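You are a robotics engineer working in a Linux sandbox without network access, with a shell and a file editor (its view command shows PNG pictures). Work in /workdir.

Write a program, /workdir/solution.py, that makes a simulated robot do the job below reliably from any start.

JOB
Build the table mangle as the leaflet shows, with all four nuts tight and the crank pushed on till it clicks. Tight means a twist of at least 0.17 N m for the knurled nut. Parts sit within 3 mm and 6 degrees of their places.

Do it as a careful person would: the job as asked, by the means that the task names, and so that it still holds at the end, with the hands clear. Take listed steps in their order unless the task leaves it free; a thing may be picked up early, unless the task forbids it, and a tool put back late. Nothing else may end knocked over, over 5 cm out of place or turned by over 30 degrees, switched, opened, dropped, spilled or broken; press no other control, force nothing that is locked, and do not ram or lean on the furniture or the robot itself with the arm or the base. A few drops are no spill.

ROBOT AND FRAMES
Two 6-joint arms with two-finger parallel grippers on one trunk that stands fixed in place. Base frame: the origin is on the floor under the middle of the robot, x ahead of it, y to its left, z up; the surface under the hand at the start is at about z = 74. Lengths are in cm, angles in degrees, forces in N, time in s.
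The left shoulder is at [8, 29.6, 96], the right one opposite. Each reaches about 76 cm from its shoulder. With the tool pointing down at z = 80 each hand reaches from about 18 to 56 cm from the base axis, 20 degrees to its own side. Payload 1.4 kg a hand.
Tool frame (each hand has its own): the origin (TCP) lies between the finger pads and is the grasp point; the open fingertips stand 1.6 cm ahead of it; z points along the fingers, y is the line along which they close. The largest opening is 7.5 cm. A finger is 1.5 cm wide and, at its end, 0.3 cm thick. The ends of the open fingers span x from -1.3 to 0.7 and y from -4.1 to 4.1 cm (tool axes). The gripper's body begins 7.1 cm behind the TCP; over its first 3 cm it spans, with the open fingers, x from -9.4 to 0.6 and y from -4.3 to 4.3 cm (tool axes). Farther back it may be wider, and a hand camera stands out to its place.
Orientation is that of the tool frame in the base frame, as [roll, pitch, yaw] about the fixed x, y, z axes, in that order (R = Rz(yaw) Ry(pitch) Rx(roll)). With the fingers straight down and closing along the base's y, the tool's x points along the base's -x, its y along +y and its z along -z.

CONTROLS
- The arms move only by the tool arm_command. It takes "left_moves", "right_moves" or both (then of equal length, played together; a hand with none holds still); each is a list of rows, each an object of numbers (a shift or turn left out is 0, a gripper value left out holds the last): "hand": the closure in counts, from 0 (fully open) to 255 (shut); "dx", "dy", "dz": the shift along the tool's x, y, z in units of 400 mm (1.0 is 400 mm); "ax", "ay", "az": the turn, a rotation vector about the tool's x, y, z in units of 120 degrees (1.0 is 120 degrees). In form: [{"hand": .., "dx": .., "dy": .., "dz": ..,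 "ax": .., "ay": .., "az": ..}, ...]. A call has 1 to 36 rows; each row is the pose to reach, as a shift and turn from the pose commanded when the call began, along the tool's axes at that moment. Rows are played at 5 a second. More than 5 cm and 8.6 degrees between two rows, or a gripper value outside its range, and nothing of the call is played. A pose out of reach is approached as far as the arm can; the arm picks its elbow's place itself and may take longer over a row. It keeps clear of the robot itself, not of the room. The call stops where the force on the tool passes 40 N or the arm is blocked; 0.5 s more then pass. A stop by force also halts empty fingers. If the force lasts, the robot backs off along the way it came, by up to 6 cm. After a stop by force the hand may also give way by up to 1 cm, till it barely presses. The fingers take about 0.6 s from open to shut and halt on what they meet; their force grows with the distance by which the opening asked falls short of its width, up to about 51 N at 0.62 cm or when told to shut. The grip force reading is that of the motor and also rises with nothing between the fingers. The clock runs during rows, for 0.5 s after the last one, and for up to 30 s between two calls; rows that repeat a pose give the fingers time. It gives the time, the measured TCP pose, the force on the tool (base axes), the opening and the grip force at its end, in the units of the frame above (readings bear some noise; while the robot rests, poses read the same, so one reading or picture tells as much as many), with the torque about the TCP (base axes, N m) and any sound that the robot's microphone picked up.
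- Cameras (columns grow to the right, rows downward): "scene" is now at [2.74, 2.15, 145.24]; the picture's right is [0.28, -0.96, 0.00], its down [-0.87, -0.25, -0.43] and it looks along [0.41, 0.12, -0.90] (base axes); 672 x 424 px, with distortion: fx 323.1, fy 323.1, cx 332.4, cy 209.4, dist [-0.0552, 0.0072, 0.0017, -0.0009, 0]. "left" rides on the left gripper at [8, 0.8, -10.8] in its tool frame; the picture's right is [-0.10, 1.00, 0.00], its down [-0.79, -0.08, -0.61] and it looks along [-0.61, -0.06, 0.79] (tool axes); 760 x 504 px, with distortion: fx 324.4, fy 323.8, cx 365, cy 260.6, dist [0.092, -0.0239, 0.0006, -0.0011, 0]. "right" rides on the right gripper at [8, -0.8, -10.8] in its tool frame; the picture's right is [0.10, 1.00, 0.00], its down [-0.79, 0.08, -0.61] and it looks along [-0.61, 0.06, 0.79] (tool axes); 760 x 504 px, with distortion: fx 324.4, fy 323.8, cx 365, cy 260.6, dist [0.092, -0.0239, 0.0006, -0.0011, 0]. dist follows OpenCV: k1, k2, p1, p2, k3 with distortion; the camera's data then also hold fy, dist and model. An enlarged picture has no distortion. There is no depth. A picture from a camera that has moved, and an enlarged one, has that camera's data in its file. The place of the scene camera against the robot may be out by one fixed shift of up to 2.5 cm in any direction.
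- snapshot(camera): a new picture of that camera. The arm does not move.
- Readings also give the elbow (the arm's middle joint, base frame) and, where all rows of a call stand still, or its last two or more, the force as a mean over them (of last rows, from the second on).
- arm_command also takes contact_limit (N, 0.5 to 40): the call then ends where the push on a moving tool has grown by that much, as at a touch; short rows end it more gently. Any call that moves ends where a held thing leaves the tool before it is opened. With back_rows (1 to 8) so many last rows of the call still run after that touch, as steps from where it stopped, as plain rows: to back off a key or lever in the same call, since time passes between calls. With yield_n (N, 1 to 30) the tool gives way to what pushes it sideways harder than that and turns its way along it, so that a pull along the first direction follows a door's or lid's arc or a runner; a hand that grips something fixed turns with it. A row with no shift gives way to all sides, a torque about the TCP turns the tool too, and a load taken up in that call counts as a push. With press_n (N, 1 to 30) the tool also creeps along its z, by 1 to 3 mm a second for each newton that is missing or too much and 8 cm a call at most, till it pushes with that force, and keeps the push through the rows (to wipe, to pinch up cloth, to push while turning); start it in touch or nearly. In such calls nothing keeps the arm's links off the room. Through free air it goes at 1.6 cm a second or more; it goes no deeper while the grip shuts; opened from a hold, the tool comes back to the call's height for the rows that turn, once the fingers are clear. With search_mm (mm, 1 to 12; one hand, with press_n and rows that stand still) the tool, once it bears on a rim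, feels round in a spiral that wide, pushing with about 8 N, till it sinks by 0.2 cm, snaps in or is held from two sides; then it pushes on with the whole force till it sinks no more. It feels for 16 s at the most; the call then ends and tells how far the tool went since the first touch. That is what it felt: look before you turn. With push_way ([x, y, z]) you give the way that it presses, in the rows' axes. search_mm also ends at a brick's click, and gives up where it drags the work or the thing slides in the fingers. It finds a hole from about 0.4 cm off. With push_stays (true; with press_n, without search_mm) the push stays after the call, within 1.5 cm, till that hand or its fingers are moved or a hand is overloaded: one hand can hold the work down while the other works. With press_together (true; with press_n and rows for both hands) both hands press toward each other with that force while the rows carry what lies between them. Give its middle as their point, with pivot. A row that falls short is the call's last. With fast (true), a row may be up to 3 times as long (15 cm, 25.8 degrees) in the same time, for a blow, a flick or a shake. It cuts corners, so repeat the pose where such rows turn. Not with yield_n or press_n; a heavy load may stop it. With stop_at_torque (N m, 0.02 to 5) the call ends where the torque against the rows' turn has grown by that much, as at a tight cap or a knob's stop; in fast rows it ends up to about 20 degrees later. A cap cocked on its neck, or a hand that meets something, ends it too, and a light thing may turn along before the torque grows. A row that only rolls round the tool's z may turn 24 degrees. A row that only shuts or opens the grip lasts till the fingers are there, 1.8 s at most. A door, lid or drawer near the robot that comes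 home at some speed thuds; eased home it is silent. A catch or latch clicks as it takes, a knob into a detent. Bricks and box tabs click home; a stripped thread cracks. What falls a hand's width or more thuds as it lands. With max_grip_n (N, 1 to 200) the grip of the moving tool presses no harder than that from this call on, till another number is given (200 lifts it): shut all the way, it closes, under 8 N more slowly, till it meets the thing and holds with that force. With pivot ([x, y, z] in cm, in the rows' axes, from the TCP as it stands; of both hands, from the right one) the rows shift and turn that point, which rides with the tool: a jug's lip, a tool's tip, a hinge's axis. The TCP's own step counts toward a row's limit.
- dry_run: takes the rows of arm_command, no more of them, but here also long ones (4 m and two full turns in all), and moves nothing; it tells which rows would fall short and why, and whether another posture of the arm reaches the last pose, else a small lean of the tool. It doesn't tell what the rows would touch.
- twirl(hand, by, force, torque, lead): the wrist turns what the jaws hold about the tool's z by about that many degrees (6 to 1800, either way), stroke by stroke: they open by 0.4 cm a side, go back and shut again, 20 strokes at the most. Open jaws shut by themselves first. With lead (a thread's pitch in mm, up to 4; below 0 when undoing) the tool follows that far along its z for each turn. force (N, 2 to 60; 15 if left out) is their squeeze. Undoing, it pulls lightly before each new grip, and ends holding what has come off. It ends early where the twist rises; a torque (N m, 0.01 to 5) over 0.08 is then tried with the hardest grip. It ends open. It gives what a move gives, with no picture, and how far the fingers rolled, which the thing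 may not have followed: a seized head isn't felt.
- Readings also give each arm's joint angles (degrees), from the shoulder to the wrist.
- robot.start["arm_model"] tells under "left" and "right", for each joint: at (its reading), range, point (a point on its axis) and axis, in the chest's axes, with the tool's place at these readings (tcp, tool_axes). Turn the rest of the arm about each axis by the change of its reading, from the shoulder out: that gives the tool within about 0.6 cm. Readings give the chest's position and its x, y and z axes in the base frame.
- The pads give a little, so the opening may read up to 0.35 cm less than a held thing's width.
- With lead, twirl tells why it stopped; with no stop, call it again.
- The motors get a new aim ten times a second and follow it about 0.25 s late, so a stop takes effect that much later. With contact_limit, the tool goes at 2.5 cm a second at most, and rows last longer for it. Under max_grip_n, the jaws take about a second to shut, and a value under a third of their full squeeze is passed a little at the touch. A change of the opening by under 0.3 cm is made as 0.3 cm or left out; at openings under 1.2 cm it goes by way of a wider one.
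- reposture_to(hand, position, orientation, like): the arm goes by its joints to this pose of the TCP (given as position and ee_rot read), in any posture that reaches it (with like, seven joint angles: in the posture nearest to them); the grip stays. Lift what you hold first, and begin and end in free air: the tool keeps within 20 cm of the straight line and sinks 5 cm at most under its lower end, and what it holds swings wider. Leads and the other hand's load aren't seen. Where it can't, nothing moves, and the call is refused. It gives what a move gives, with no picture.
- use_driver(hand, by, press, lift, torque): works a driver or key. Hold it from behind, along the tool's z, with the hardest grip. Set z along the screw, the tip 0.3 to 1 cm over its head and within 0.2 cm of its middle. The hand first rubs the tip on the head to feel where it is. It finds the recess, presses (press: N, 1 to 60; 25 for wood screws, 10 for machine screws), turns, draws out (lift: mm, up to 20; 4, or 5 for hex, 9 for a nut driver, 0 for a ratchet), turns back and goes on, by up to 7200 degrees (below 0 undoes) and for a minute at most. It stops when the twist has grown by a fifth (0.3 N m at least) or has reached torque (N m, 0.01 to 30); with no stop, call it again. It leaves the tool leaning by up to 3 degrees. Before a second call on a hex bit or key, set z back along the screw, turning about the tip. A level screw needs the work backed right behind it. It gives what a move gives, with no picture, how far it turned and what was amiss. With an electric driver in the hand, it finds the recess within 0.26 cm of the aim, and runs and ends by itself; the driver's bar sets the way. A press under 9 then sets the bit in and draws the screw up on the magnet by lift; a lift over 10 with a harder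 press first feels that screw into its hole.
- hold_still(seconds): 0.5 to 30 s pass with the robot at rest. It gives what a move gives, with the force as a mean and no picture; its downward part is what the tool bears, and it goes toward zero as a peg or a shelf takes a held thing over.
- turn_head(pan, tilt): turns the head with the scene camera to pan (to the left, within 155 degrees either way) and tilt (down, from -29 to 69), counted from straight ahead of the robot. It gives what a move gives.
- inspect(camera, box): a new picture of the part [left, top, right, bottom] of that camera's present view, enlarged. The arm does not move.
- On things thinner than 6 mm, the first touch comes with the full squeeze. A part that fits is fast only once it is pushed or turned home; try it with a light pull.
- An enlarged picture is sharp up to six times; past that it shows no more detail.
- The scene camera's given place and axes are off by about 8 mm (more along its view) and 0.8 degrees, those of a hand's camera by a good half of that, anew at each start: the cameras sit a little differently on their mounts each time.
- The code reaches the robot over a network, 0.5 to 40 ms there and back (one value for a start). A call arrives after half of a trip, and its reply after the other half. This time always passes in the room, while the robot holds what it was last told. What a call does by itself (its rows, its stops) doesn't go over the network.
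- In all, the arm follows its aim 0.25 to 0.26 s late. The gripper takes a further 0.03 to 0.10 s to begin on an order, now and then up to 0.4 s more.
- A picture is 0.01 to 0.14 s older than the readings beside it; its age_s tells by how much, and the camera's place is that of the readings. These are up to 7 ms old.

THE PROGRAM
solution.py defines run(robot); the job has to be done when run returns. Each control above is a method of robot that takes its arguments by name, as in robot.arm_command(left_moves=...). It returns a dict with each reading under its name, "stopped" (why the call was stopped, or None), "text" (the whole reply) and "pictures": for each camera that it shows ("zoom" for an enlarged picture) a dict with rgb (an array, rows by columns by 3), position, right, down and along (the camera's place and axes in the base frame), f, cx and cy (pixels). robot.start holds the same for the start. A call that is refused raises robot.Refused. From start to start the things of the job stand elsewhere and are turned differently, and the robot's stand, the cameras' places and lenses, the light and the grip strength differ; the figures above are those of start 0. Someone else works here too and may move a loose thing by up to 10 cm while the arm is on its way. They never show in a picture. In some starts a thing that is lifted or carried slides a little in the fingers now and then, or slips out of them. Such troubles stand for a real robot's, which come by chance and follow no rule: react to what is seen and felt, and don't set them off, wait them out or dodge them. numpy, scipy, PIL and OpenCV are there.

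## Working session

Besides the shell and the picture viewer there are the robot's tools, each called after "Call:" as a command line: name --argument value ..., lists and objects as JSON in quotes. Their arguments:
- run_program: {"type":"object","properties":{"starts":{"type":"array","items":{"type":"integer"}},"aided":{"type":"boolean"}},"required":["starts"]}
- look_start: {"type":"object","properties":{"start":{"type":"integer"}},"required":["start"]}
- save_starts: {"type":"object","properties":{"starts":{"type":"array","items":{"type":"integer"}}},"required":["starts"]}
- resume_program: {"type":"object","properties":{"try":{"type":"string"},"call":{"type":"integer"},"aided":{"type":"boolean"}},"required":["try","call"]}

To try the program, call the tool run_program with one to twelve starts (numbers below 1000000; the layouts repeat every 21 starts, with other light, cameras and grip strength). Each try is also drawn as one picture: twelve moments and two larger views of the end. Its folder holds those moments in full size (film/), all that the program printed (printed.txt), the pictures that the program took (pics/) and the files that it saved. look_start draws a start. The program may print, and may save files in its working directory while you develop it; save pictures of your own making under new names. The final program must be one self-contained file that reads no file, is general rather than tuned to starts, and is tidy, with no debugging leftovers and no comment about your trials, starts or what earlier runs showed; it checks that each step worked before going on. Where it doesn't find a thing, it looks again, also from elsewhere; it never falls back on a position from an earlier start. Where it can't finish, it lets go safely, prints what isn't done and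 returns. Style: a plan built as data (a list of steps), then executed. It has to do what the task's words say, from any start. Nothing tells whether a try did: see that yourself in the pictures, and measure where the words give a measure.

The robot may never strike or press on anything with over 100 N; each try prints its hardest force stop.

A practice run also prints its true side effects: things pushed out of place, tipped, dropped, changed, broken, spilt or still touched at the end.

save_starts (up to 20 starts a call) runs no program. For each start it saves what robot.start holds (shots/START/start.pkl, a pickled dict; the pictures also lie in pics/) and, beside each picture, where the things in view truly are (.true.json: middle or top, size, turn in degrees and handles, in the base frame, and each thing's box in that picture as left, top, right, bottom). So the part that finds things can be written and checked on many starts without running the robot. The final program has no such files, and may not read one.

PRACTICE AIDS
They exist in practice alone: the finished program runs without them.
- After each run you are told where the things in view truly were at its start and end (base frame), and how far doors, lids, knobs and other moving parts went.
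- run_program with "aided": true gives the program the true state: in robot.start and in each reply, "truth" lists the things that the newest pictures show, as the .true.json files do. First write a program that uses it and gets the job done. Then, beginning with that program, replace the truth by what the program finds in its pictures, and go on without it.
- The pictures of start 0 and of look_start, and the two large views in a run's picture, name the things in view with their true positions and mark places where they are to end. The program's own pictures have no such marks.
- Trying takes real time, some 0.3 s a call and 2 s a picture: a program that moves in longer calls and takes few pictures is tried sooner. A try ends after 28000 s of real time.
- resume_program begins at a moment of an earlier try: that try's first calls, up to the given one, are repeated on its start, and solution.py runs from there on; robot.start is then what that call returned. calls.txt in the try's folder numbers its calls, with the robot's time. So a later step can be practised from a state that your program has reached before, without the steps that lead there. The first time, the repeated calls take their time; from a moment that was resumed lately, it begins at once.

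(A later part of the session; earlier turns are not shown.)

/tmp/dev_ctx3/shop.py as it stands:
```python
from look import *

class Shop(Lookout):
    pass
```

```bash
cd /workdir/dev; cat space.py arm.py
```

```text
from parts import *

# ---------------------------------------------------------------- free space

CELL, CORNER, CELLS = 0.2, np.array([-40., -90.]), (720, 1040)
ROBOT_BODY = Shape([box(-4, 16, -42, 42, 79, 85)] + [cone(2, foot(side)[:2], 4.5, 4.5, 85, 99) for side in SIDES])
ROBOT_NECK = Shape([cone(2, (0, 0), 5, 5, 85, 152)])


def cell_of(X):
    ij = np.round((X[..., :2] - CORNER) / CELL).astype(int)
    return np.clip(ij[..., 0], 0, CELLS[0] - 1), np.clip(ij[..., 1], 0, CELLS[1] - 1)


def stamp(heights, shape, T):
    """Raises a height map to the top of a shape."""
    for solid in shape.solids:
        corners = apply(T, solid.corners)
        (i0, i1), (j0, j1) = cell_of(np.array([corners.min(0) - CELL, corners.max(0) + CELL]))
        x, y = np.ogrid[i0:i1 + 1, j0:j1 + 1]
        top, bottom = np.inf, -np.inf
        for a, b, c, d in solid.planes @ inv(T):
            z = (CELL / 2 * math.hypot(a, b) - d - a * (x * CELL + CORNER[0]) - b * (y * CELL + CORNER[1]))
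            if c >= 0:
                top = np.minimum(top, z / max(c, 1e-6))
            else:
                bottom = np.maximum(bottom, z / min(c, -1e-6))
        top = np.where(top >= bottom, np.minimum(top, corners[:, 2].max()), 0)
        heights[i0:i1 + 1, j0:j1 + 1] = np.maximum(heights[i0:i1 + 1, j0:j1 + 1], top)


def disc(radius):
    n = int(radius + 0.5)
    return (np.hypot(*np.ogrid[-n:n + 1, -n:n + 1]) <= radius + 0.3).astype(np.uint8)


class Relief:
    """Height map of the table, the robot's trunk and some shapes."""

    def __init__(self, items):
        self.heights = np.full(CELLS, TABLE, np.float32)
        for shape, T in items + [(ROBOT_BODY, np.eye(4)), (ROBOT_NECK, np.eye(4))]:
            stamp(self.heights, shape, T)
        self._swollen = {}

    def under(self, X, radius):
        """The greatest height within a radius of each point."""
        pool = 1 if radius < 1.5 else 4
        if radius not in self._swollen:
            heights = self.heights.reshape(CELLS[0] // pool, pool, -1, pool).max((1, 3))
            self._swollen[radius] = cv2.dilate(heights, disc(radius / CELL / pool))
        i, j = cell_of(X)
        return self._swollen[radius][i // pool, j // pool]

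    def clear(self, X, radius, above=None):
        """Whether balls about the points (last but one axis) all stay above the relief."""
        return (X[..., 2] - (radius if above is None else above) > self.under(X, radius)).all(-1)


def line_of(a, b, pace):
    """Steps from a to b, both included, none longer than pace in any coordinate."""
    return np.linspace(a, b, max(1, math.ceil(np.max(np.abs(b - a) / pace))) + 1)


def find_route(a, b, free, pace, spread, rng, tries=500):
    """Corners of a short route from a to b along which free holds, or None."""
    def open_between(p, q):
        steps = line_of(p, q, pace)[1:-1]
        return not len(steps) or (free(steps[::3]).all() and free(steps).all())

    def length(route):
        return np.linalg.norm(np.diff(route, axis=0) / pace, axis=1).sum()

    if open_between(a, b):
        return [a, b]
    trees = [([a], [0]), ([b], [0])]
    for n in range(tries):
        centres = a + rng.uniform(-0.1, 1.1, (24, 1)) * (b - a)
        samples = centres + rng.normal(size=centres.shape) * spread * (0.3 + min(1.5, n / 60))
        samples = samples[free(samples)]
        if not len(samples):
            continue
        joined = []
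        for nodes, parents in trees:
            nearest = np.argsort(np.linalg.norm((np.array(nodes) - samples[0]) / pace, axis=1))[:2]
            parent = next((k for k in nearest if open_between(nodes[k], samples[0])), None)
            if parent is not None:
                nodes.append(samples[0])
                parents.append(parent)
                branch, k = [samples[0]], parent
                while k:
                    branch, k = branch + [nodes[k]], parents[k]
                joined.append(branch + [nodes[0]])
        if len(joined) == 2:
            route = joined[0][::-1] + joined[1][1:]
            break
    else:
        return None
    for _ in range(40):
        if len(route) == 2:
            break
        k = rng.integers(1, len(route) - 1)
        middle = route[k] + rng.uniform(0.1, 0.6) * (route[k - 1] + rng.uniform() * (route[k + 1] - route[k - 1]) - route[k])
        for shorter in (route[:k] + route[k + 1:], route[:k] + [middle] + route[k + 1:]):
            changed = shorter[k - 1:k + 1 + len(shorter) - len(route) + 1]
            if length(shorter) < length(route) and all(map(open_between, changed, changed[1:])):
                route = shorter
                break
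    return route
from space import *
from functools import lru_cache
from scipy.optimize import least_squares

# ---------------------------------------------------------------- driving an arm

JOINT_PACE = np.array([1.5, 1.5, 1.5, 2.5, 3., 5.])
JOINT_SPREAD = np.array([12., 18, 20, 25, 20, 30])
JOINT_STIFFNESS = np.array([320., 320, 320, 15, 15, 10])
# Spreads of the arm's errors: joint offsets, sag of four joints, shift and turn of the tool, shift of the base.
ERROR_MEAN = np.r_[[0.] * 6, 0.3, 0.8, 0.5, 0, 0.1, 0, -0.3, 0, -0.3, 0, 0, 0, 0]
ERROR_SPREAD = np.r_[[0.7] * 3, [2.] * 3, [0.5] * 4, [0.15] * 3, 0.25, 0.25, 0.7, [0.35] * 3]


class Trouble(Exception):
    """Something did not work out; the step may be tried again."""


class NoGrip(Trouble):
    """A thing lies where no hand can take it."""


def reading_pose(reply, side):
    R = Rotation.from_euler('xyz', reply[side + '_ee_rot'], degrees=True).as_matrix()
    return pose(R, reply[side + '_position'])


@lru_cache(None)
def _hand(tenths):
    solids = fingers(tenths / 10)
    whole = Shape(solids, spacing=0.12)
    sharp = (whole.points[:, 2] > -5) & (whole.points[:, [0, 2]].max(1) > -3)
    rest = [s for s in solids if s.tag != 'finger'] + [box(-10, -7.3, -1.5, 1.5, -11.5, -8.6),
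                                                       box(-2, 7, -0.9, 0.9, -12.6, -11.2),
                                                       box(6.8, 9.2, -1.8, 1.8, -12, -9.6),
                                                       cone(2, (-4.4, 0), 2.8, 2.8, -14, -8.6, n=12)]
    return (Shape(solids, layout=tuple(a[sharp] for a in whole.layout)),
            finger_skin(tenths / 10), skin(rest, 1.4))


def hand(opening):
    """The hand's shape, and points on its fingers and on the rest of it."""
    return _hand(int(round(opening * 10)))


class Arm:
    """One arm with its camera. Poses are true ones: the readings corrected by the arm's fitted errors."""

    def __init__(self, robot, side):
        self.robot, self.side, self.reply = robot, side, robot.start
        self.commanded = self.measured = reading_pose(self.reply, side)
        self.camera = robot.start['pictures'][side]
        self.given_mount = self.mount = inv(self.measured) @ View(self.camera).T
        self.errors, self.sag = ERROR_MEAN, np.zeros(6)
        self.held = self.grip = self.width = self.in_hand = self.other = self.tint = None
        self.rng, self.shunned = np.random.default_rng(0), []

    def __getitem__(self, name):
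        return self.reply[f'{self.side}_{name}']

    @property
    def q(self):
        return solve_joints(self.side, self.measured)[0]

    @property
    def T(self):
        return self.pose(self.q)

    @property
    def aim(self):
        """Where the tool has been told to be."""
        return self.pose(solve_joints(self.side, self.commanded)[0])

    @property
    def opening(self):
        return min(FULL_OPENING, max(0., self['width']))

    def slack(self, q, errors):
        """How far the joints truly stand from their readings."""
        fore, wrist = np.radians(q[..., 1] + q[..., 2]), np.radians(q[..., 1:4].sum(-1))
        hand_out, swing = np.sin(wrist) * np.sin(np.radians(q[..., 4])), np.cos(wrist) * np.cos(np.radians(q[..., 4]))
        none = 0 * fore
        loads = np.stack([none, np.sin(np.radians(q[..., 1])), np.sin(fore), hand_out, swing, none], -1)
        return errors[:6] + loads * np.r_[0, errors[6:10], 0]

    def pose(self, q, errors=None):
        e = self.errors if errors is None else errors
        return shift(*e[16:]) @ chain(self.side, q + self.slack(q, e))[0] @ twist(np.r_[e[10:13], np.radians(e[13:16])])

    def joints(self, T):
        """The readings that put the tool at these poses, and the room left to the limits."""
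        e = self.errors
        true, room = solve_joints(self.side, shift(*-e[16:]) @ T @ inv(twist(np.r_[e[10:13], np.radians(e[13:16])])))
        q = true - self.slack(true - self.slack(true, e), e)
        bend = np.radians(q[..., 2]) - math.atan2(6, 24.5)
        stretch = np.where(true[..., 2] > 13.8, np.degrees(bend) / 2.5, room)
        return q, np.minimum(np.minimum(q - RANGES[:, 0], RANGES[:, 1] - q).min(-1), stretch)

    def free(self, q, relief, opening, margin=0., load=None, shy=True):
        """Whether the arm, with a load given by points in the tool's frame, is clear at these joint angles."""
        T, balls = self.pose(q), chain(self.side, q)[1]
        _, finger_points, body_points = hand(opening)
        ok = (relief.clear(apply(T, finger_points), 0.1 + margin) & relief.clear(balls, 4.2 + min(margin, 1.)) &
              relief.clear(apply(T, body_points), 0.6 + margin, 0.3 + margin) &
              (np.minimum(q - RANGES[:, 0], RANGES[:, 1] - q).min(-1) > 1.5))
        if load is not None:
            ok &= relief.clear(apply(T, load), max(0.2, margin), margin)
        if shy:
            mine = np.concatenate([balls, apply(T, HAND_BALLS)], -2)
            ok &= np.linalg.norm(mine[..., None, :] - self.other.balls(), axis=-1).min((-1, -2)) > 11
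        return ok

    def balls(self):
        T, balls = chain(self.side, self.q)
        return np.vstack([balls, apply(T, HAND_BALLS)])

    def bulk(self):
        """The arm and its hand as things that may be in a camera's way."""
        T, balls = chain(self.side, self.q)
        joints = [foot(self.side), balls[0], balls[1], balls[2], apply(T, (-4.4, 0, -7))]
        links = [tube(a - 4 * unit(b - a), b + 4 * unit(b - a) * (r > 4.5), r)
                 for a, b, r in zip(joints, joints[1:], (5.5, 7, 4.5, 4.5))]
        return [(Shape(links), np.eye(4), 0.), (hand(self.opening)[0], self.T, 0.3)]

    def take_reply(self, reply):
        for arm in (self, self.other):
            arm.reply, arm.measured = reply, reading_pose(reply, arm.side)
        return reply

    def play(self, commands, closure=None, **options):
        """Plays commanded poses as rows. Returns why the arm stopped, or None."""
        while len(commands):
            steps = untwist(inv(self.commanded) @ commands[:36])
            steps = np.c_[steps[:, :3] / 40, np.degrees(steps[:, 3:]) / 120]
            n = int(np.argmax(np.r_[np.maximum(np.abs(steps[:, :3]).max(1), np.linalg.norm(steps[:, 3:], axis=1)), 2] > 1))
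            rows = [dict(zip(('dx', 'dy', 'dz', 'ax', 'ay', 'az'), map(float, step))) for step in steps[:n]]
            if closure is not None:
                rows[0]['hand'] = closure
            stopped = self.take_reply(self.robot.arm_command(**{self.side + '_moves': rows}, **options))['stopped']
            self.commanded, commands = (self.measured, []) if stopped else (commands[n - 1], commands[n:])
            if stopped:
                return stopped
        return None

    def settle(self):
        """After a move through free air, a command that the arm did not follow has been cut short by the robot."""
        distance, angle = gap(self.commanded, self.measured)
        if (distance > 0.5 or angle > 2) and (self.held is None or self.held.kind.small):
            self.commanded = self.measured
        self.sag = np.zeros(6)
        self.learn_sag()

    def glide(self, goals, step=1.5, **options):
        """Straight lines through some poses. Returns why the arm stopped, or None."""
        stops = [self.aim] + list(np.reshape(goals, (-1, 4, 4)))
        q, room = self.joints(np.concatenate([between(a, b, step, 3 * step if step < 2 else 8) for a, b in zip(stops, stops[1:])]))
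        if room.min() < 0:
            raise Trouble('a straight move leaves the reach of the arm')
        return self.play(chain(self.side, q)[0], **options)

    def move(self, goals, step=1.5, **options):
        stopped = self.glide(goals, step, **options)
        if stopped:
            raise Trouble(f'the {self.side} arm was stopped: {stopped}')

    def sweep_through(self, poses, closure=None, **options):
        """Works the fingers where the tool stands, then plays poses as rows. Returns why the arm stopped, or None."""
        return self.play(np.array([self.commanded, *chain(self.side, self.joints(np.array(poses))[0])[0]]), closure, **options)

    def reach(self, T, step=1.):
        """A short straight move through free air that allows for the arm's sag."""
        self.move([T @ inv(twist(self.sag))] * 2, step)
        self.check_arrival()
        self.learn_sag()

    def check_arrival(self):
        """Raises Trouble if the robot has held the tool back from a pose in free air."""
        if gap(self.commanded, self.measured)[0] > (0.7 if self.held is None or self.held.kind.small else 2.5):
            self.shunned.append(self.aim)
            self.commanded = self.measured
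            raise Trouble(f'the {self.side} arm does not get where it is sent')

    def feel(self, T, step=0.5, limit=16.):
        """A slow straight move that ends at a touch. Returns whether it went all the way."""
        return not self.glide([T @ inv(twist(self.sag))] * 2, step, contact_limit=limit)

    def strain(self, T, force):
        """How far the joints give, in degrees, when the tool pushes with some force at a pose."""
        q = self.joints(T)[0]
        levers = (chain(self.side, q + np.eye(6) / 2)[0] - chain(self.side, q - np.eye(6) / 2)[0])[:, :3, 3]
        return np.degrees(np.degrees(levers @ force) / 100 / JOINT_STIFFNESS)

    def push(self, T, *forces):
        """Holds the tool at a pose while it pushes with one force after another. Returns why it stopped, or None."""
        q = self.joints(T)[0]
        stops = [solve_joints(self.side, self.commanded)[0]] + [q + self.strain(T, force) for force in forces]
        rows = np.vstack([line_of(a, b, (0.3, 0.3, 0.3, 2, 2, 2))[1:] for a, b in zip(stops, stops[1:])] + [stops[-1]] * 2)
        return self.play(chain(self.side, rows)[0])

    def learn_sag(self):
        excess = untwist(inv(self.aim) @ self.T) - self.sag
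        size = np.linalg.norm(excess[:3]) + 15 * np.linalg.norm(excess[3:])
        self.sag = self.sag + excess * size ** 2 / (size ** 2 + 0.3 ** 2)

    def travel(self, T, relief, opening=None):
        """Goes to a pose round everything on the table."""
        goal, room = self.joints(T)
        start = solve_joints(self.side, self.commanded)[0]
        load = None if self.held is None else apply(self.in_hand, self.held.kind.skin)
        width = self.opening if opening is None else max(opening, self.opening)
        ends = np.array([start, goal])
        for margin in (2., 1.2, 0.6, 0.3, 0.):
            if room > 0 and self.free(ends, relief, width, margin, load)[int(not margin):].all():
                route = find_route(start, goal, lambda q: self.free(q, relief, width, margin, load),
                                   JOINT_PACE, JOINT_SPREAD, self.rng, 150)
                if route:
                    break
        else:
            raise Trouble(f'no free way for the {self.side} arm')
        step, commands = 3.5 if self.held is None else 2.2, []
        for a, b in zip(route, route[1:]):
            fine = chain(self.side, line_of(a, b, 1.))[0]
            steps = np.array([gap(p, q) for p, q in zip(fine, fine[1:])]) / (step, 7.)
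            n = max(1, math.ceil(steps.max() * len(steps)))
            commands += list(chain(self.side, np.linspace(a, b, n + 1)[list(range(1, n + 1)) + [n]])[0])
        stopped = self.play(np.array(commands), None if opening is None else closure_for(opening))
        if stopped:
            raise Trouble(f'the {self.side} arm was stopped: {stopped}')
        self.settle()

    def back_off(self, relief):
        """Draws the tool out of whatever it is close to, by the shortest straight way that ends in free air."""
        load = None if self.held is None else apply(self.in_hand, self.held.kind.skin)
        self.commanded, T = self.measured, self.T
        ways = unit([(0, 0, 1), (0, 0, 1) - T[:3, 2], -T[:3, 2], (0, 0, 1) + unit(foot(self.side) - T[:3, 3])])
        goals = np.array([shift(*way * length) @ T for length in np.arange(0, 14) for way in ways])
        q, room = self.joints(goals)
        ok = (room > 0) & self.free(q, relief, self.opening, 0.6, load, shy=False)
        if ok.any() and not ok[0]:
            self.move(goals[np.argmax(ok)], 1.)

    def open(self, opening):
        self.play(np.array([self.commanded] * 2), closure_for(opening))

    def close(self, force):
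        self.play(np.array([self.commanded] * 4), 255, max_grip_n=force)

    def look(self, points=None, spare=1., area=None):
        """An enlarged picture that shows some points or an area of the camera's picture, or else all of it."""
        if points is not None:
            area = picture_box(self.camera, apply(inv(self.T @ self.mount), points), spare)
        area = area or [0, 0, *self.camera['rgb'].shape[1::-1]]
        picture = self.robot.inspect(camera=self.side, box=area)['pictures']['zoom']
        view = View(picture)
        self.measured = view.T @ inv(self.given_mount)
        view.q, view.tool = self.q, self.T
        view.T, view.cover = view.tool @ self.mount, [(hand(self.opening)[0], view.tool, 0.12), (ROBOT_BODY, np.eye(4), 0.2)]
        return view

    def find_mount(self):
        """Fits the camera's place on the hand to the outlines of the fingers."""
        sights = []
        for opening in (2.5, FULL_OPENING):
            self.open(opening)
            view = self.look(area=[130, 150, 600, 462])
            view.T = self.given_mount
            sights.append((view, hand(self.opening)[0]))
        hold = stiffness((0.25, 0.25, 0.5), 0.3, self.given_mount)
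        view, shape = sights[-1]
        starts = [shift(*self.given_mount[:3, :3] @ (a, b, 0)) for a in (-0.4, 0, 0.4) for b in (-0.4, 0, 0.4)]
        fits = [fit_pose([view], shape, T, (0.6, 0.4, 0.2), (np.eye(4), hold))[0] for T in starts]
        T = max(fits, key=lambda T: edge_score([view], shape, T, 0.04)[0])
        for reach in (0.2, 0.1, 0.06):
            traces = [Trace(view, shape, T, reach, most=900) for view, shape in sights]
            for _ in range(4):
                information, pull = hold.copy(), hold @ untwist(inv(T))
                for t in traces:
                    H, g = t.equations(inv(t.view.T) @ T, max(1., 0.3 * reach * t.scale), t.contour)
                    information, pull = information + H, pull + g
                T = T @ twist(np.linalg.solve(information, pull))
        self.mount = inv(T) @ self.given_mount


HAND_BALLS = np.array([[0., 0, -1], [-6, 0, -6], [-1, 0, -6], [6.5, 0, -11], [-4.4, 0, -12]])


def closure_for(opening):
    return int(round(255 * (1 - min(opening, FULL_OPENING) / FULL_OPENING)))


def picture_box(camera, Y, spare):
    """The part of a camera's picture that shows points given in its frame, with some centimetres to spare."""
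    Y = Y[Y[:, 2] > 1] if (Y[:, 2] > 1).any() else np.array([[0., 0, 1]])
    size = np.array(camera['rgb'].shape[1::-1], float)
    xy = (Y[:, :2] / Y[:, 2:]).clip(-1.3, 1.3)
    r2 = (xy ** 2).sum(1, keepdims=True)
    uv = xy * (1 + r2 * (camera['dist'][0] + r2 * camera['dist'][1])) * camera['f'] + (camera['cx'], camera['cy'])
    border = spare * camera['f'] / Y[:, 2:]
    lo, hi = (uv - border).min(0).clip(0, size), (uv + border).max(0).clip(0, size)
    half = size / 2 * np.clip(((hi - lo) / size).max(), 1 / 6, 1)
    middle = ((lo + hi) / 2).clip(half, size - half)
    return [int(v) for v in np.round(np.r_[middle - half, middle + half])]


def fit_errors(arms, sightings):
    """Fits the arms' errors to sightings, and returns the shift and turn of the map that goes with them.

    A sighting is (arm, joint angles, pose of the tool on the map, root of its information)."""
    n = len(ERROR_SPREAD)
    groups = [(k, arm, *map(np.array, list(zip(*own))[1:]))
              for k, arm in enumerate(arms) for own in [[s for s in sightings if s[0] is arm]] if own]

    def correction(x):
        return shift(40 + x[-3], x[-2]) @ turn_z(x[-1]) @ shift(-40)

    def misfits(x):
        out = [(x[:2 * n] - np.tile(ERROR_MEAN, 2)) / np.tile(ERROR_SPREAD, 2), x[2 * n:] / (3, 3, 1)]
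        for k, arm, q, seen, roots in groups:
            e = (roots @ untwist(inv(correction(x) @ seen) @ arm.pose(q, x[k * n:k * n + n]))[..., None])[..., 0]
            out.append((e / (1 + (e ** 2).mean(1, keepdims=True) / 4) ** 0.35).ravel())
        return np.concatenate(out)

    x = least_squares(misfits, np.r_[arms[0].errors, arms[1].errors, 0, 0, 0], x_scale='jac', max_nfev=40).x
    arms[0].errors, arms[1].errors = x[:n], x[n:2 * n]
    return correction(x)
```

```bash
cd /workdir/dev; cat shop.py
```

```text
from look import *

# ---------------------------------------------------------------- taking and putting

UP = np.array([0., 0, 1])
REGRIP_COST, TIPPED_COST, SHUNNED_COST = 6., 1.5, 4.
LIFTING = np.array([shift(z=height) for height in (0, 1.5, 3.5, 6)])


def lean_of(T):
    """How far tools lean forward about their closing line."""
    return np.degrees(np.arctan2(-T[..., 2, 0], -T[..., 2, 2]))


def off_table(T):
    """Tools turned back into the leans that keep the hand off the table."""
    excess = lean_of(T) - np.clip(lean_of(T), -30, 45)
    out = np.array(T)
    out[..., :3, :3] = T[..., :3, :3] @ spin(1, np.radians(excess))
    return out, np.abs(excess)


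def over(T, height):
    """The tool's pose above a grip, in the plane of the pads."""
    return shift(*unit(UP - T[2, 1] * T[:3, 1]) * height) @ T


class Station:
    """A pose of a part, and what each turn and grip costs each arm there; infinite where it cannot be used."""

    def __init__(self, kind, T, arms, relief, motions=LIFTING, spare=None, loose=True, cost=0.):
        self.kind, self.T, self.arms, self.relief = kind, T, arms, relief
        self.openings = np.minimum(FULL_OPENING, kind.widths + (spare or kind.spare))
        tools = T @ kind.turns[:, None] @ kind.grips
        tools, self.tipped = off_table(tools) if loose else (tools, np.zeros(tools.shape[:2]))
        roll, lean = np.abs(tools[..., 2, 1]), np.abs(lean_of(tools))
        self.usable = (self.tipped < (20 if kind.small else 3)) & (roll < 0.55) & (lean < 51)
        self.paths = motions[:, None] @ tools[self.usable]
        self.paths[..., 2, 3] += self.tipped[self.usable] / 50
        base = (cost + kind.costs / 2 + (lean / 25) ** 2 + 8 * roll + TIPPED_COST * (self.tipped > 3))[self.usable]
        self.costs, self.checked = np.full((len(arms),) + roll.shape, np.inf), [False] * len(arms)
        for costs, arm in zip(self.costs, arms):
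            room = arm.joints(self.paths[[0, *range(3, len(motions))]])[1].min(0, initial=99)
            shunned = sum(np.linalg.norm((self.paths[0] - U)[:, :3] * (7, 7, 7, 1), axis=(1, 2)) < 4 for U in arm.shunned)
            costs[self.usable] = np.where(room > 2.5, base + 0.25 * np.maximum(0, 12 - room) + SHUNNED_COST * shunned, np.inf)

    def check(self, k):
        """Rules out the grips with which an arm would touch something."""
        arm, costs = self.arms[k], self.costs[k][self.usable]
        openings = np.broadcast_to(self.openings, self.usable.shape)[self.usable]
        for opening in np.unique(openings):
            index = np.nonzero(np.isfinite(costs) & (openings == opening))[0]
            q = arm.joints(self.paths[:, index])[0]
            for margin, cost in ((0., np.inf), (0.15, 0.5), (0.4, 0.3)):
                costs[index[~arm.free(q, self.relief, opening, margin, shy=False).all(0)]] += cost
        self.costs[k][self.usable], self.checked[k] = costs, True

    def taking(self):
        return np.where(self.tipped > 3, np.inf, self.costs)


def cheapest(stations, extra=0.):
    """The station, and the numbers of the arm, the turn and the grip, that cost least."""
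    while True:
        station = min(stations, key=lambda s: (s.costs + extra).min())
        k, turn, g = np.unravel_index(np.argmin(station.costs + extra), station.costs.shape)
        if not np.isfinite((station.costs + extra)[k, turn, g]):
            raise NoGrip(f'no pose of the hand suits the {station.kind.name}')
        if station.checked[k]:
            return station, k, turn, g
        station.check(k)


def cheapest_legs(start, stops, goals):
    """Carries (arm's number, grip, from, to) from the start to one of the goals, by way of at most three stops."""
    while True:
        layers, totals = [[start]], []
        lying, back = np.zeros(1), []
        for _ in range(4 if stops else 1):
            held = lying[:, None, None] + np.array([s.taking().min(1) for s in layers[-1]])
            done = held.min(0) + np.array([s.costs.min(1) for s in goals])
            totals.append((done.min(), len(layers), np.unravel_index(np.argmin(done), done.shape)))
            back.append(held.argmin(0))
            if stops:
                put = (held.min(0) + np.array([s.costs.min(1) for s in stops])).reshape(len(stops), -1)
                lying = put.min(1) + REGRIP_COST
                back.append(np.array(np.unravel_index(put.argmin(1), held.shape[1:])).T)
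                layers.append(stops)
        total, count, (index, k, g) = min(totals, key=lambda t: t[0])
        if not np.isfinite(total):
            return None, total
        legs, end = [], goals[index]
        for n in reversed(range(count)):
            index = back[2 * n][k, g]
            legs.insert(0, (k, g, layers[n][index], end))
            if n:
                end, (k, g) = stops[index], back[2 * n - 1][index]
        unchecked = [(s, k) for k, _, *ends in legs for s in ends if not s.checked[k]]
        if not unchecked:
            return legs, total
        unchecked[0][0].check(unchecked[0][1])


class Shop(Lookout):
    """Takes things up and puts them down."""

    def pictured(self, arm, thing, spare):
        return arm.look(apply(thing.T, thing.shape.corners), spare)

    def refine(self, thing, views, spread):
        """Brings the pose of a thing that lies still up to date."""
        steps = np.arange(-2, 3) * spread / 2
        hold = stiffness((spread, spread, 0.2), (1.2, 1.2, 8 * spread + 1), pose(thing.T[:3, :3].T, thing.shape.centre))
        starts = [shift(a, b) @ thing.T for a in steps for b in steps] if spread > 0.3 else [thing.T]
        score, T, _ = best_fit(views, thing.shape, starts, hold, max(0.1, spread / 3), self.cover(thing), 4, 0.04)
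        trace('refine', thing.kind.name, score, T[:3, 3] - thing.T[:3, 3], gap(T, thing.T)[1], view=views[0], items=[(thing.shape, T)])  #DEV
        thing.T = at_height(views[0], thing.shape, T, thing.centre[2]) if thing.kind is SPRING else T
        return score

    def lose(self, thing, arm):
        """Strikes a thing off the map and looks for it from where an arm stands."""
        self.things.remove(thing)
        self.seen &= np.linalg.norm((self.grid - thing.centre)[..., :2], axis=-1) > 14 + thing.shape.radius
        self.last_place = thing.centre
        if thing.kind.small:
            arm.open(FULL_OPENING)
            self.take_in(self.scan(arm.look(), self.ground(thing.centre), arm.tint, detail=13),
                         lambda point: self.scan(arm.look(point[None], 3.5), point, arm.tint), 35)

    def confirm(self, arm, thing):
        """Looks closely at a loose thing. Raises Trouble if it does not lie as the map had it."""
        kind, before = thing.kind, thing.T
        view = self.pictured(arm, thing, 2.5)
        scan = self.scan(view, thing.centre, arm.tint, thing, detail=28 if kind.small else 18)
        if kind.small:
            found = self.identify(scan, kind.paint, thing.centre, 1., 4)
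            trace('confirm', kind.name, *([found.kind.name, found.score, likeness(kind, found.T, before)] if found else []))  #DEV
            if found and found.score > 0.25:
                thing.score = found.score
                moved = shift(*found.centre - thing.centre) @ before
                if kind is WOOD and (found.T[:3, 2] @ moved[:3, 2] < -0.5):
                    found.T = found.T @ TURNED_OVER
                if found.kind is not kind or likeness(kind, found.T, moved) > 0.9:
                    self.things[self.things.index(thing)] = found
                    raise Trouble(f'the {kind.name} lies otherwise than it seemed')
                thing.T = min(found.T @ kind.turns, key=lambda T: gap(T, moved)[1]) if len(kind.turns) < 3 else moved
                self.refine(thing, [view], 0.2)
                if kind is WOOD and seat_misread(view, thing.T):
                    thing.T = thing.T @ TURNED_OVER
                    raise Trouble(f'the seat of the {kind.name} is on its other face')
                return
        else:
            self.refine(thing, [view], 1.)
            thing.score = scan.agreement(kind, thing.T, 0.07)[0]
            trace('confirm', kind.name, thing.score)  #DEV
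            if thing.score > 0.25:
                if likeness(kind, thing.T, before) > 2.5:
                    raise Trouble(f'the {kind.name} has been moved')
                return
        self.lose(thing, arm)
        raise Trouble(f'the {kind.name} is no longer where it was')

    def check_grip(self, arm):
        """Raises Trouble if the held thing has left the fingers."""
        if arm['width'] < arm.width - 0.6:
            thing, arm.held = arm.held, None
            thing.T = arm.T @ arm.in_hand
            self.lose(thing, arm)
            raise Trouble(f'the {thing.kind.name} has slipped out of the fingers')

    def take(self, arm, thing, grip, width):
        """Grips a thing after looking at it again, and lifts it."""
        kind = thing.kind
        self.go(arm, over(thing.T @ grip, 6), width + kind.spare)
        self.confirm(arm, thing)
        arm.reach(over(thing.T @ grip, 2.2))
        before = thing.T
        if self.refine(thing, [self.pictured(arm, thing, 0.8)], 0.15) < 0.3:
            thing.T = before
            arm.move(over(arm.aim, 4))
            self.lose(thing, arm)
            raise Trouble(f'the {kind.name} has been moved')
        if not arm.feel(thing.T @ grip) or gap(arm.T, thing.T @ grip)[0] > 0.6:
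            arm.shunned.append(thing.T @ grip)
            arm.commanded = arm.measured
            arm.move(over(arm.aim, 6))
            raise Trouble(f'the fingers met something on their way round the {kind.name}')
        arm.close(kind.force)
        trace('gripped', kind.name, arm['width'], arm['finger_force'], untwist(inv(thing.T @ grip) @ arm.T) * UNITS)  #DEV
        if abs(arm['width'] + 0.1 - width) > 0.4:
            arm.open(width + kind.spare)
            arm.move(over(arm.aim, 6))
            raise Trouble(f'the fingers did not close on the {kind.name}')
        slip = untwist(inv(arm.T) @ thing.T @ grip) * (1, 0, 1, 0, 1, 0)
        arm.held, arm.grip, arm.width, arm.in_hand = thing, grip, arm['width'], twist(slip) @ inv(grip)
        arm.move(over(arm.aim, 4), 1.)
        self.check_grip(arm)

    def hold_of(self, arm, slide, swing):
        """What is known of a held thing's pose: the pads fix it but for a slide and a swing between them."""
        return stiffness((slide, 0.04, slide), (0.6, swing, 0.6), inv(arm.in_hand))

    def see_held(self, arm, views, slide):
        """Measures how a thing lies in the fingers. Returns whether it was made out."""
        thing, T = arm.held, views[0].tool
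        steps = np.arange(-1, 2) if slide > 0.2 else [0]
        swings = np.arange(-2, 3) * 6 * slide if slide > (0.6 if thing.kind is SPRING else 0.2) else [0]
        starts = [T @ shift(a * slide, 0, b * slide) @ turn_y(c) @ arm.in_hand for a in steps for b in steps for c in swings]
        hold = self.hold_of(arm, slide, 0.3 if thing.kind is SPRING else 20 * slide)
        score, U, _ = best_fit(views, thing.shape, starts, hold, max(0.06, slide / 3), self.cover(thing), 5, 0.035)
        trace('held', thing.kind.name, score, untwist(inv(T) @ U @ arm.grip) * UNITS, view=views[-1], items=[(thing.shape, U), (self.frame.shape, self.frame.T)])  #DEV
        if score < (0.45 if slide < 0.2 else 0.38 if slide < 1 else 0.25):
            return False
        if thing.kind is SPRING:
            U = at_height(views[0], thing.shape, U, apply(T @ arm.in_hand, thing.shape.centre)[2])
        thing.T, arm.in_hand = U, inv(T) @ U
        return True

    def put(self, arm, T):
        """Sets the held thing down at a pose on the table."""
        thing = arm.held
        for height in (4, 0):
            goal = off_table(T @ inv(arm.in_hand))[0]
            goal = raised(goal, height + TABLE + 0.03 - apply(goal @ arm.in_hand, thing.shape.corners)[:, 2].min())
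            if height:
                self.go(arm, goal)
                self.check_grip(arm)
                thing.T = arm.T @ arm.in_hand
                views = [self.pictured(arm, thing, 2.)]
                any(self.see_held(arm, views, slide) for slide in (0.4, 1.2))
        arm.feel(goal)
        thing.T, arm.held = T, None
        arm.open(arm.width + thing.kind.spare)
        arm.move(over(arm.aim, 6))

    def put_down(self, arm):
        """Sets the held thing down on the nearest bare spot that suits the grip."""
        thing, relief = arm.held, self.relief()
        thing.T = arm.T @ arm.in_hand
        others = np.full((2, 1, len(thing.kind.grips)), np.inf)
        others[self.arms.index(arm), :, np.argmin(np.abs(thing.kind.grips - arm.grip).sum((1, 2)))] = 0
        stop, _, turn, _ = cheapest([Station(thing.kind, T, self.arms, relief, cost=c) for c, T in self.free_poses(thing)], others)
        self.put(arm, stop.T @ thing.kind.turns[turn])

    def free_poses(self, thing, keep_off=(), count=420):
        """Poses in which a thing could be set down on bare table within reach, each with a cost."""
        kind, relief = thing.kind, Relief([(t.shape, t.T) for t in self.things if t is not thing] + list(keep_off))
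        spots = self.grid[inset(self.outline, self.grid) > 3][::2]
        left, right = (np.interp(np.linalg.norm((spots - foot(side))[:, :2], axis=-1), (19, 25, 45, 56), (0, 1, 1, 0))
                       for side in SIDES)
        spots, ease = spots[left + right > 0], (left + right + 6 * left * right)[left + right > 0]
        lying = [turn_z(yaw) @ rest for rest in kind.stands for yaw in kind.yaws(rest, 30)]
        poses = []
        for R in lying:
            points = spots[:, None] + apply(R, kind.skin[::1 + len(kind.skin) // 90]) * (1, 1, 0)
            room = sum((relief.under(points, margin) < TABLE + 0.05).all(1) for margin in (1.4, 3., 5.))
            weight = ease * room ** 2 * (inset(self.outline, points).min(1) > 1.5)
            for k in np.argsort(self.rng.exponential(size=len(spots)) / (weight + 1e-9))[:min(60, count // len(lying))]:
                if weight[k]:
                    poses.append((0.4 * (3 - room[k]) + np.linalg.norm(spots[k] - thing.centre) / 80, shift(*spots[k]) @ R))
        return poses

    def legs_for(self, things, goals):
        """The thing that is best got to one of some stations, and its carries."""
        starts = [Station(t.kind, t.T, self.arms, self.relief(t)) for t in things]
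        ways = [cheapest_legs(start, [], goals) for start in starts]
        for k, (thing, start) in enumerate(zip(things, starts)):
            if min(cost for _, cost in ways) > REGRIP_COST + 1 and np.isfinite(start.taking()).any():
                stops = [Station(thing.kind, T, self.arms, start.relief, cost=c) for c, T in self.free_poses(thing)]
                ways[k] = cheapest_legs(start, stops, goals)
        k = int(np.argmin([cost for _, cost in ways]))
        if ways[k][0] is None:
            raise NoGrip(f'no grip is to be had on the {things[0].kind.name}')
        return things[k], starts[k], *ways[k]

    def bring(self, things, goals):
        """Gets one of some things into a hand with a grip that suits one of some stations, regripping if need be.

        Returns the arm, the station and the pose that the thing is to have there."""
        kind = things[0].kind
        for _ in range(7):
            thing, start, legs, cost = self.legs_for(things, goals)
            k, g, _, end = legs[0]
            arm, grip, width = self.arms[k], kind.grips[g], kind.widths[g]
            thing.T = thing.T @ kind.turns[np.argmin(start.taking()[k, :, g])]
            T = end.T @ kind.turns[np.argmin(end.costs[k, :, g])]
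            trace('legs', kind.name, len(legs), cost, arm.side, 'leans', lean_of(thing.T @ grip), lean_of(T @ grip), thing.centre, T[:3, 3])  #DEV
            self.take(arm, thing, grip, width)
            if len(legs) == 1:
                return arm, end, T
            self.put(arm, T)
            things = [thing]
        raise Trouble(f'the {kind.name} does not come to lie as it should')
```

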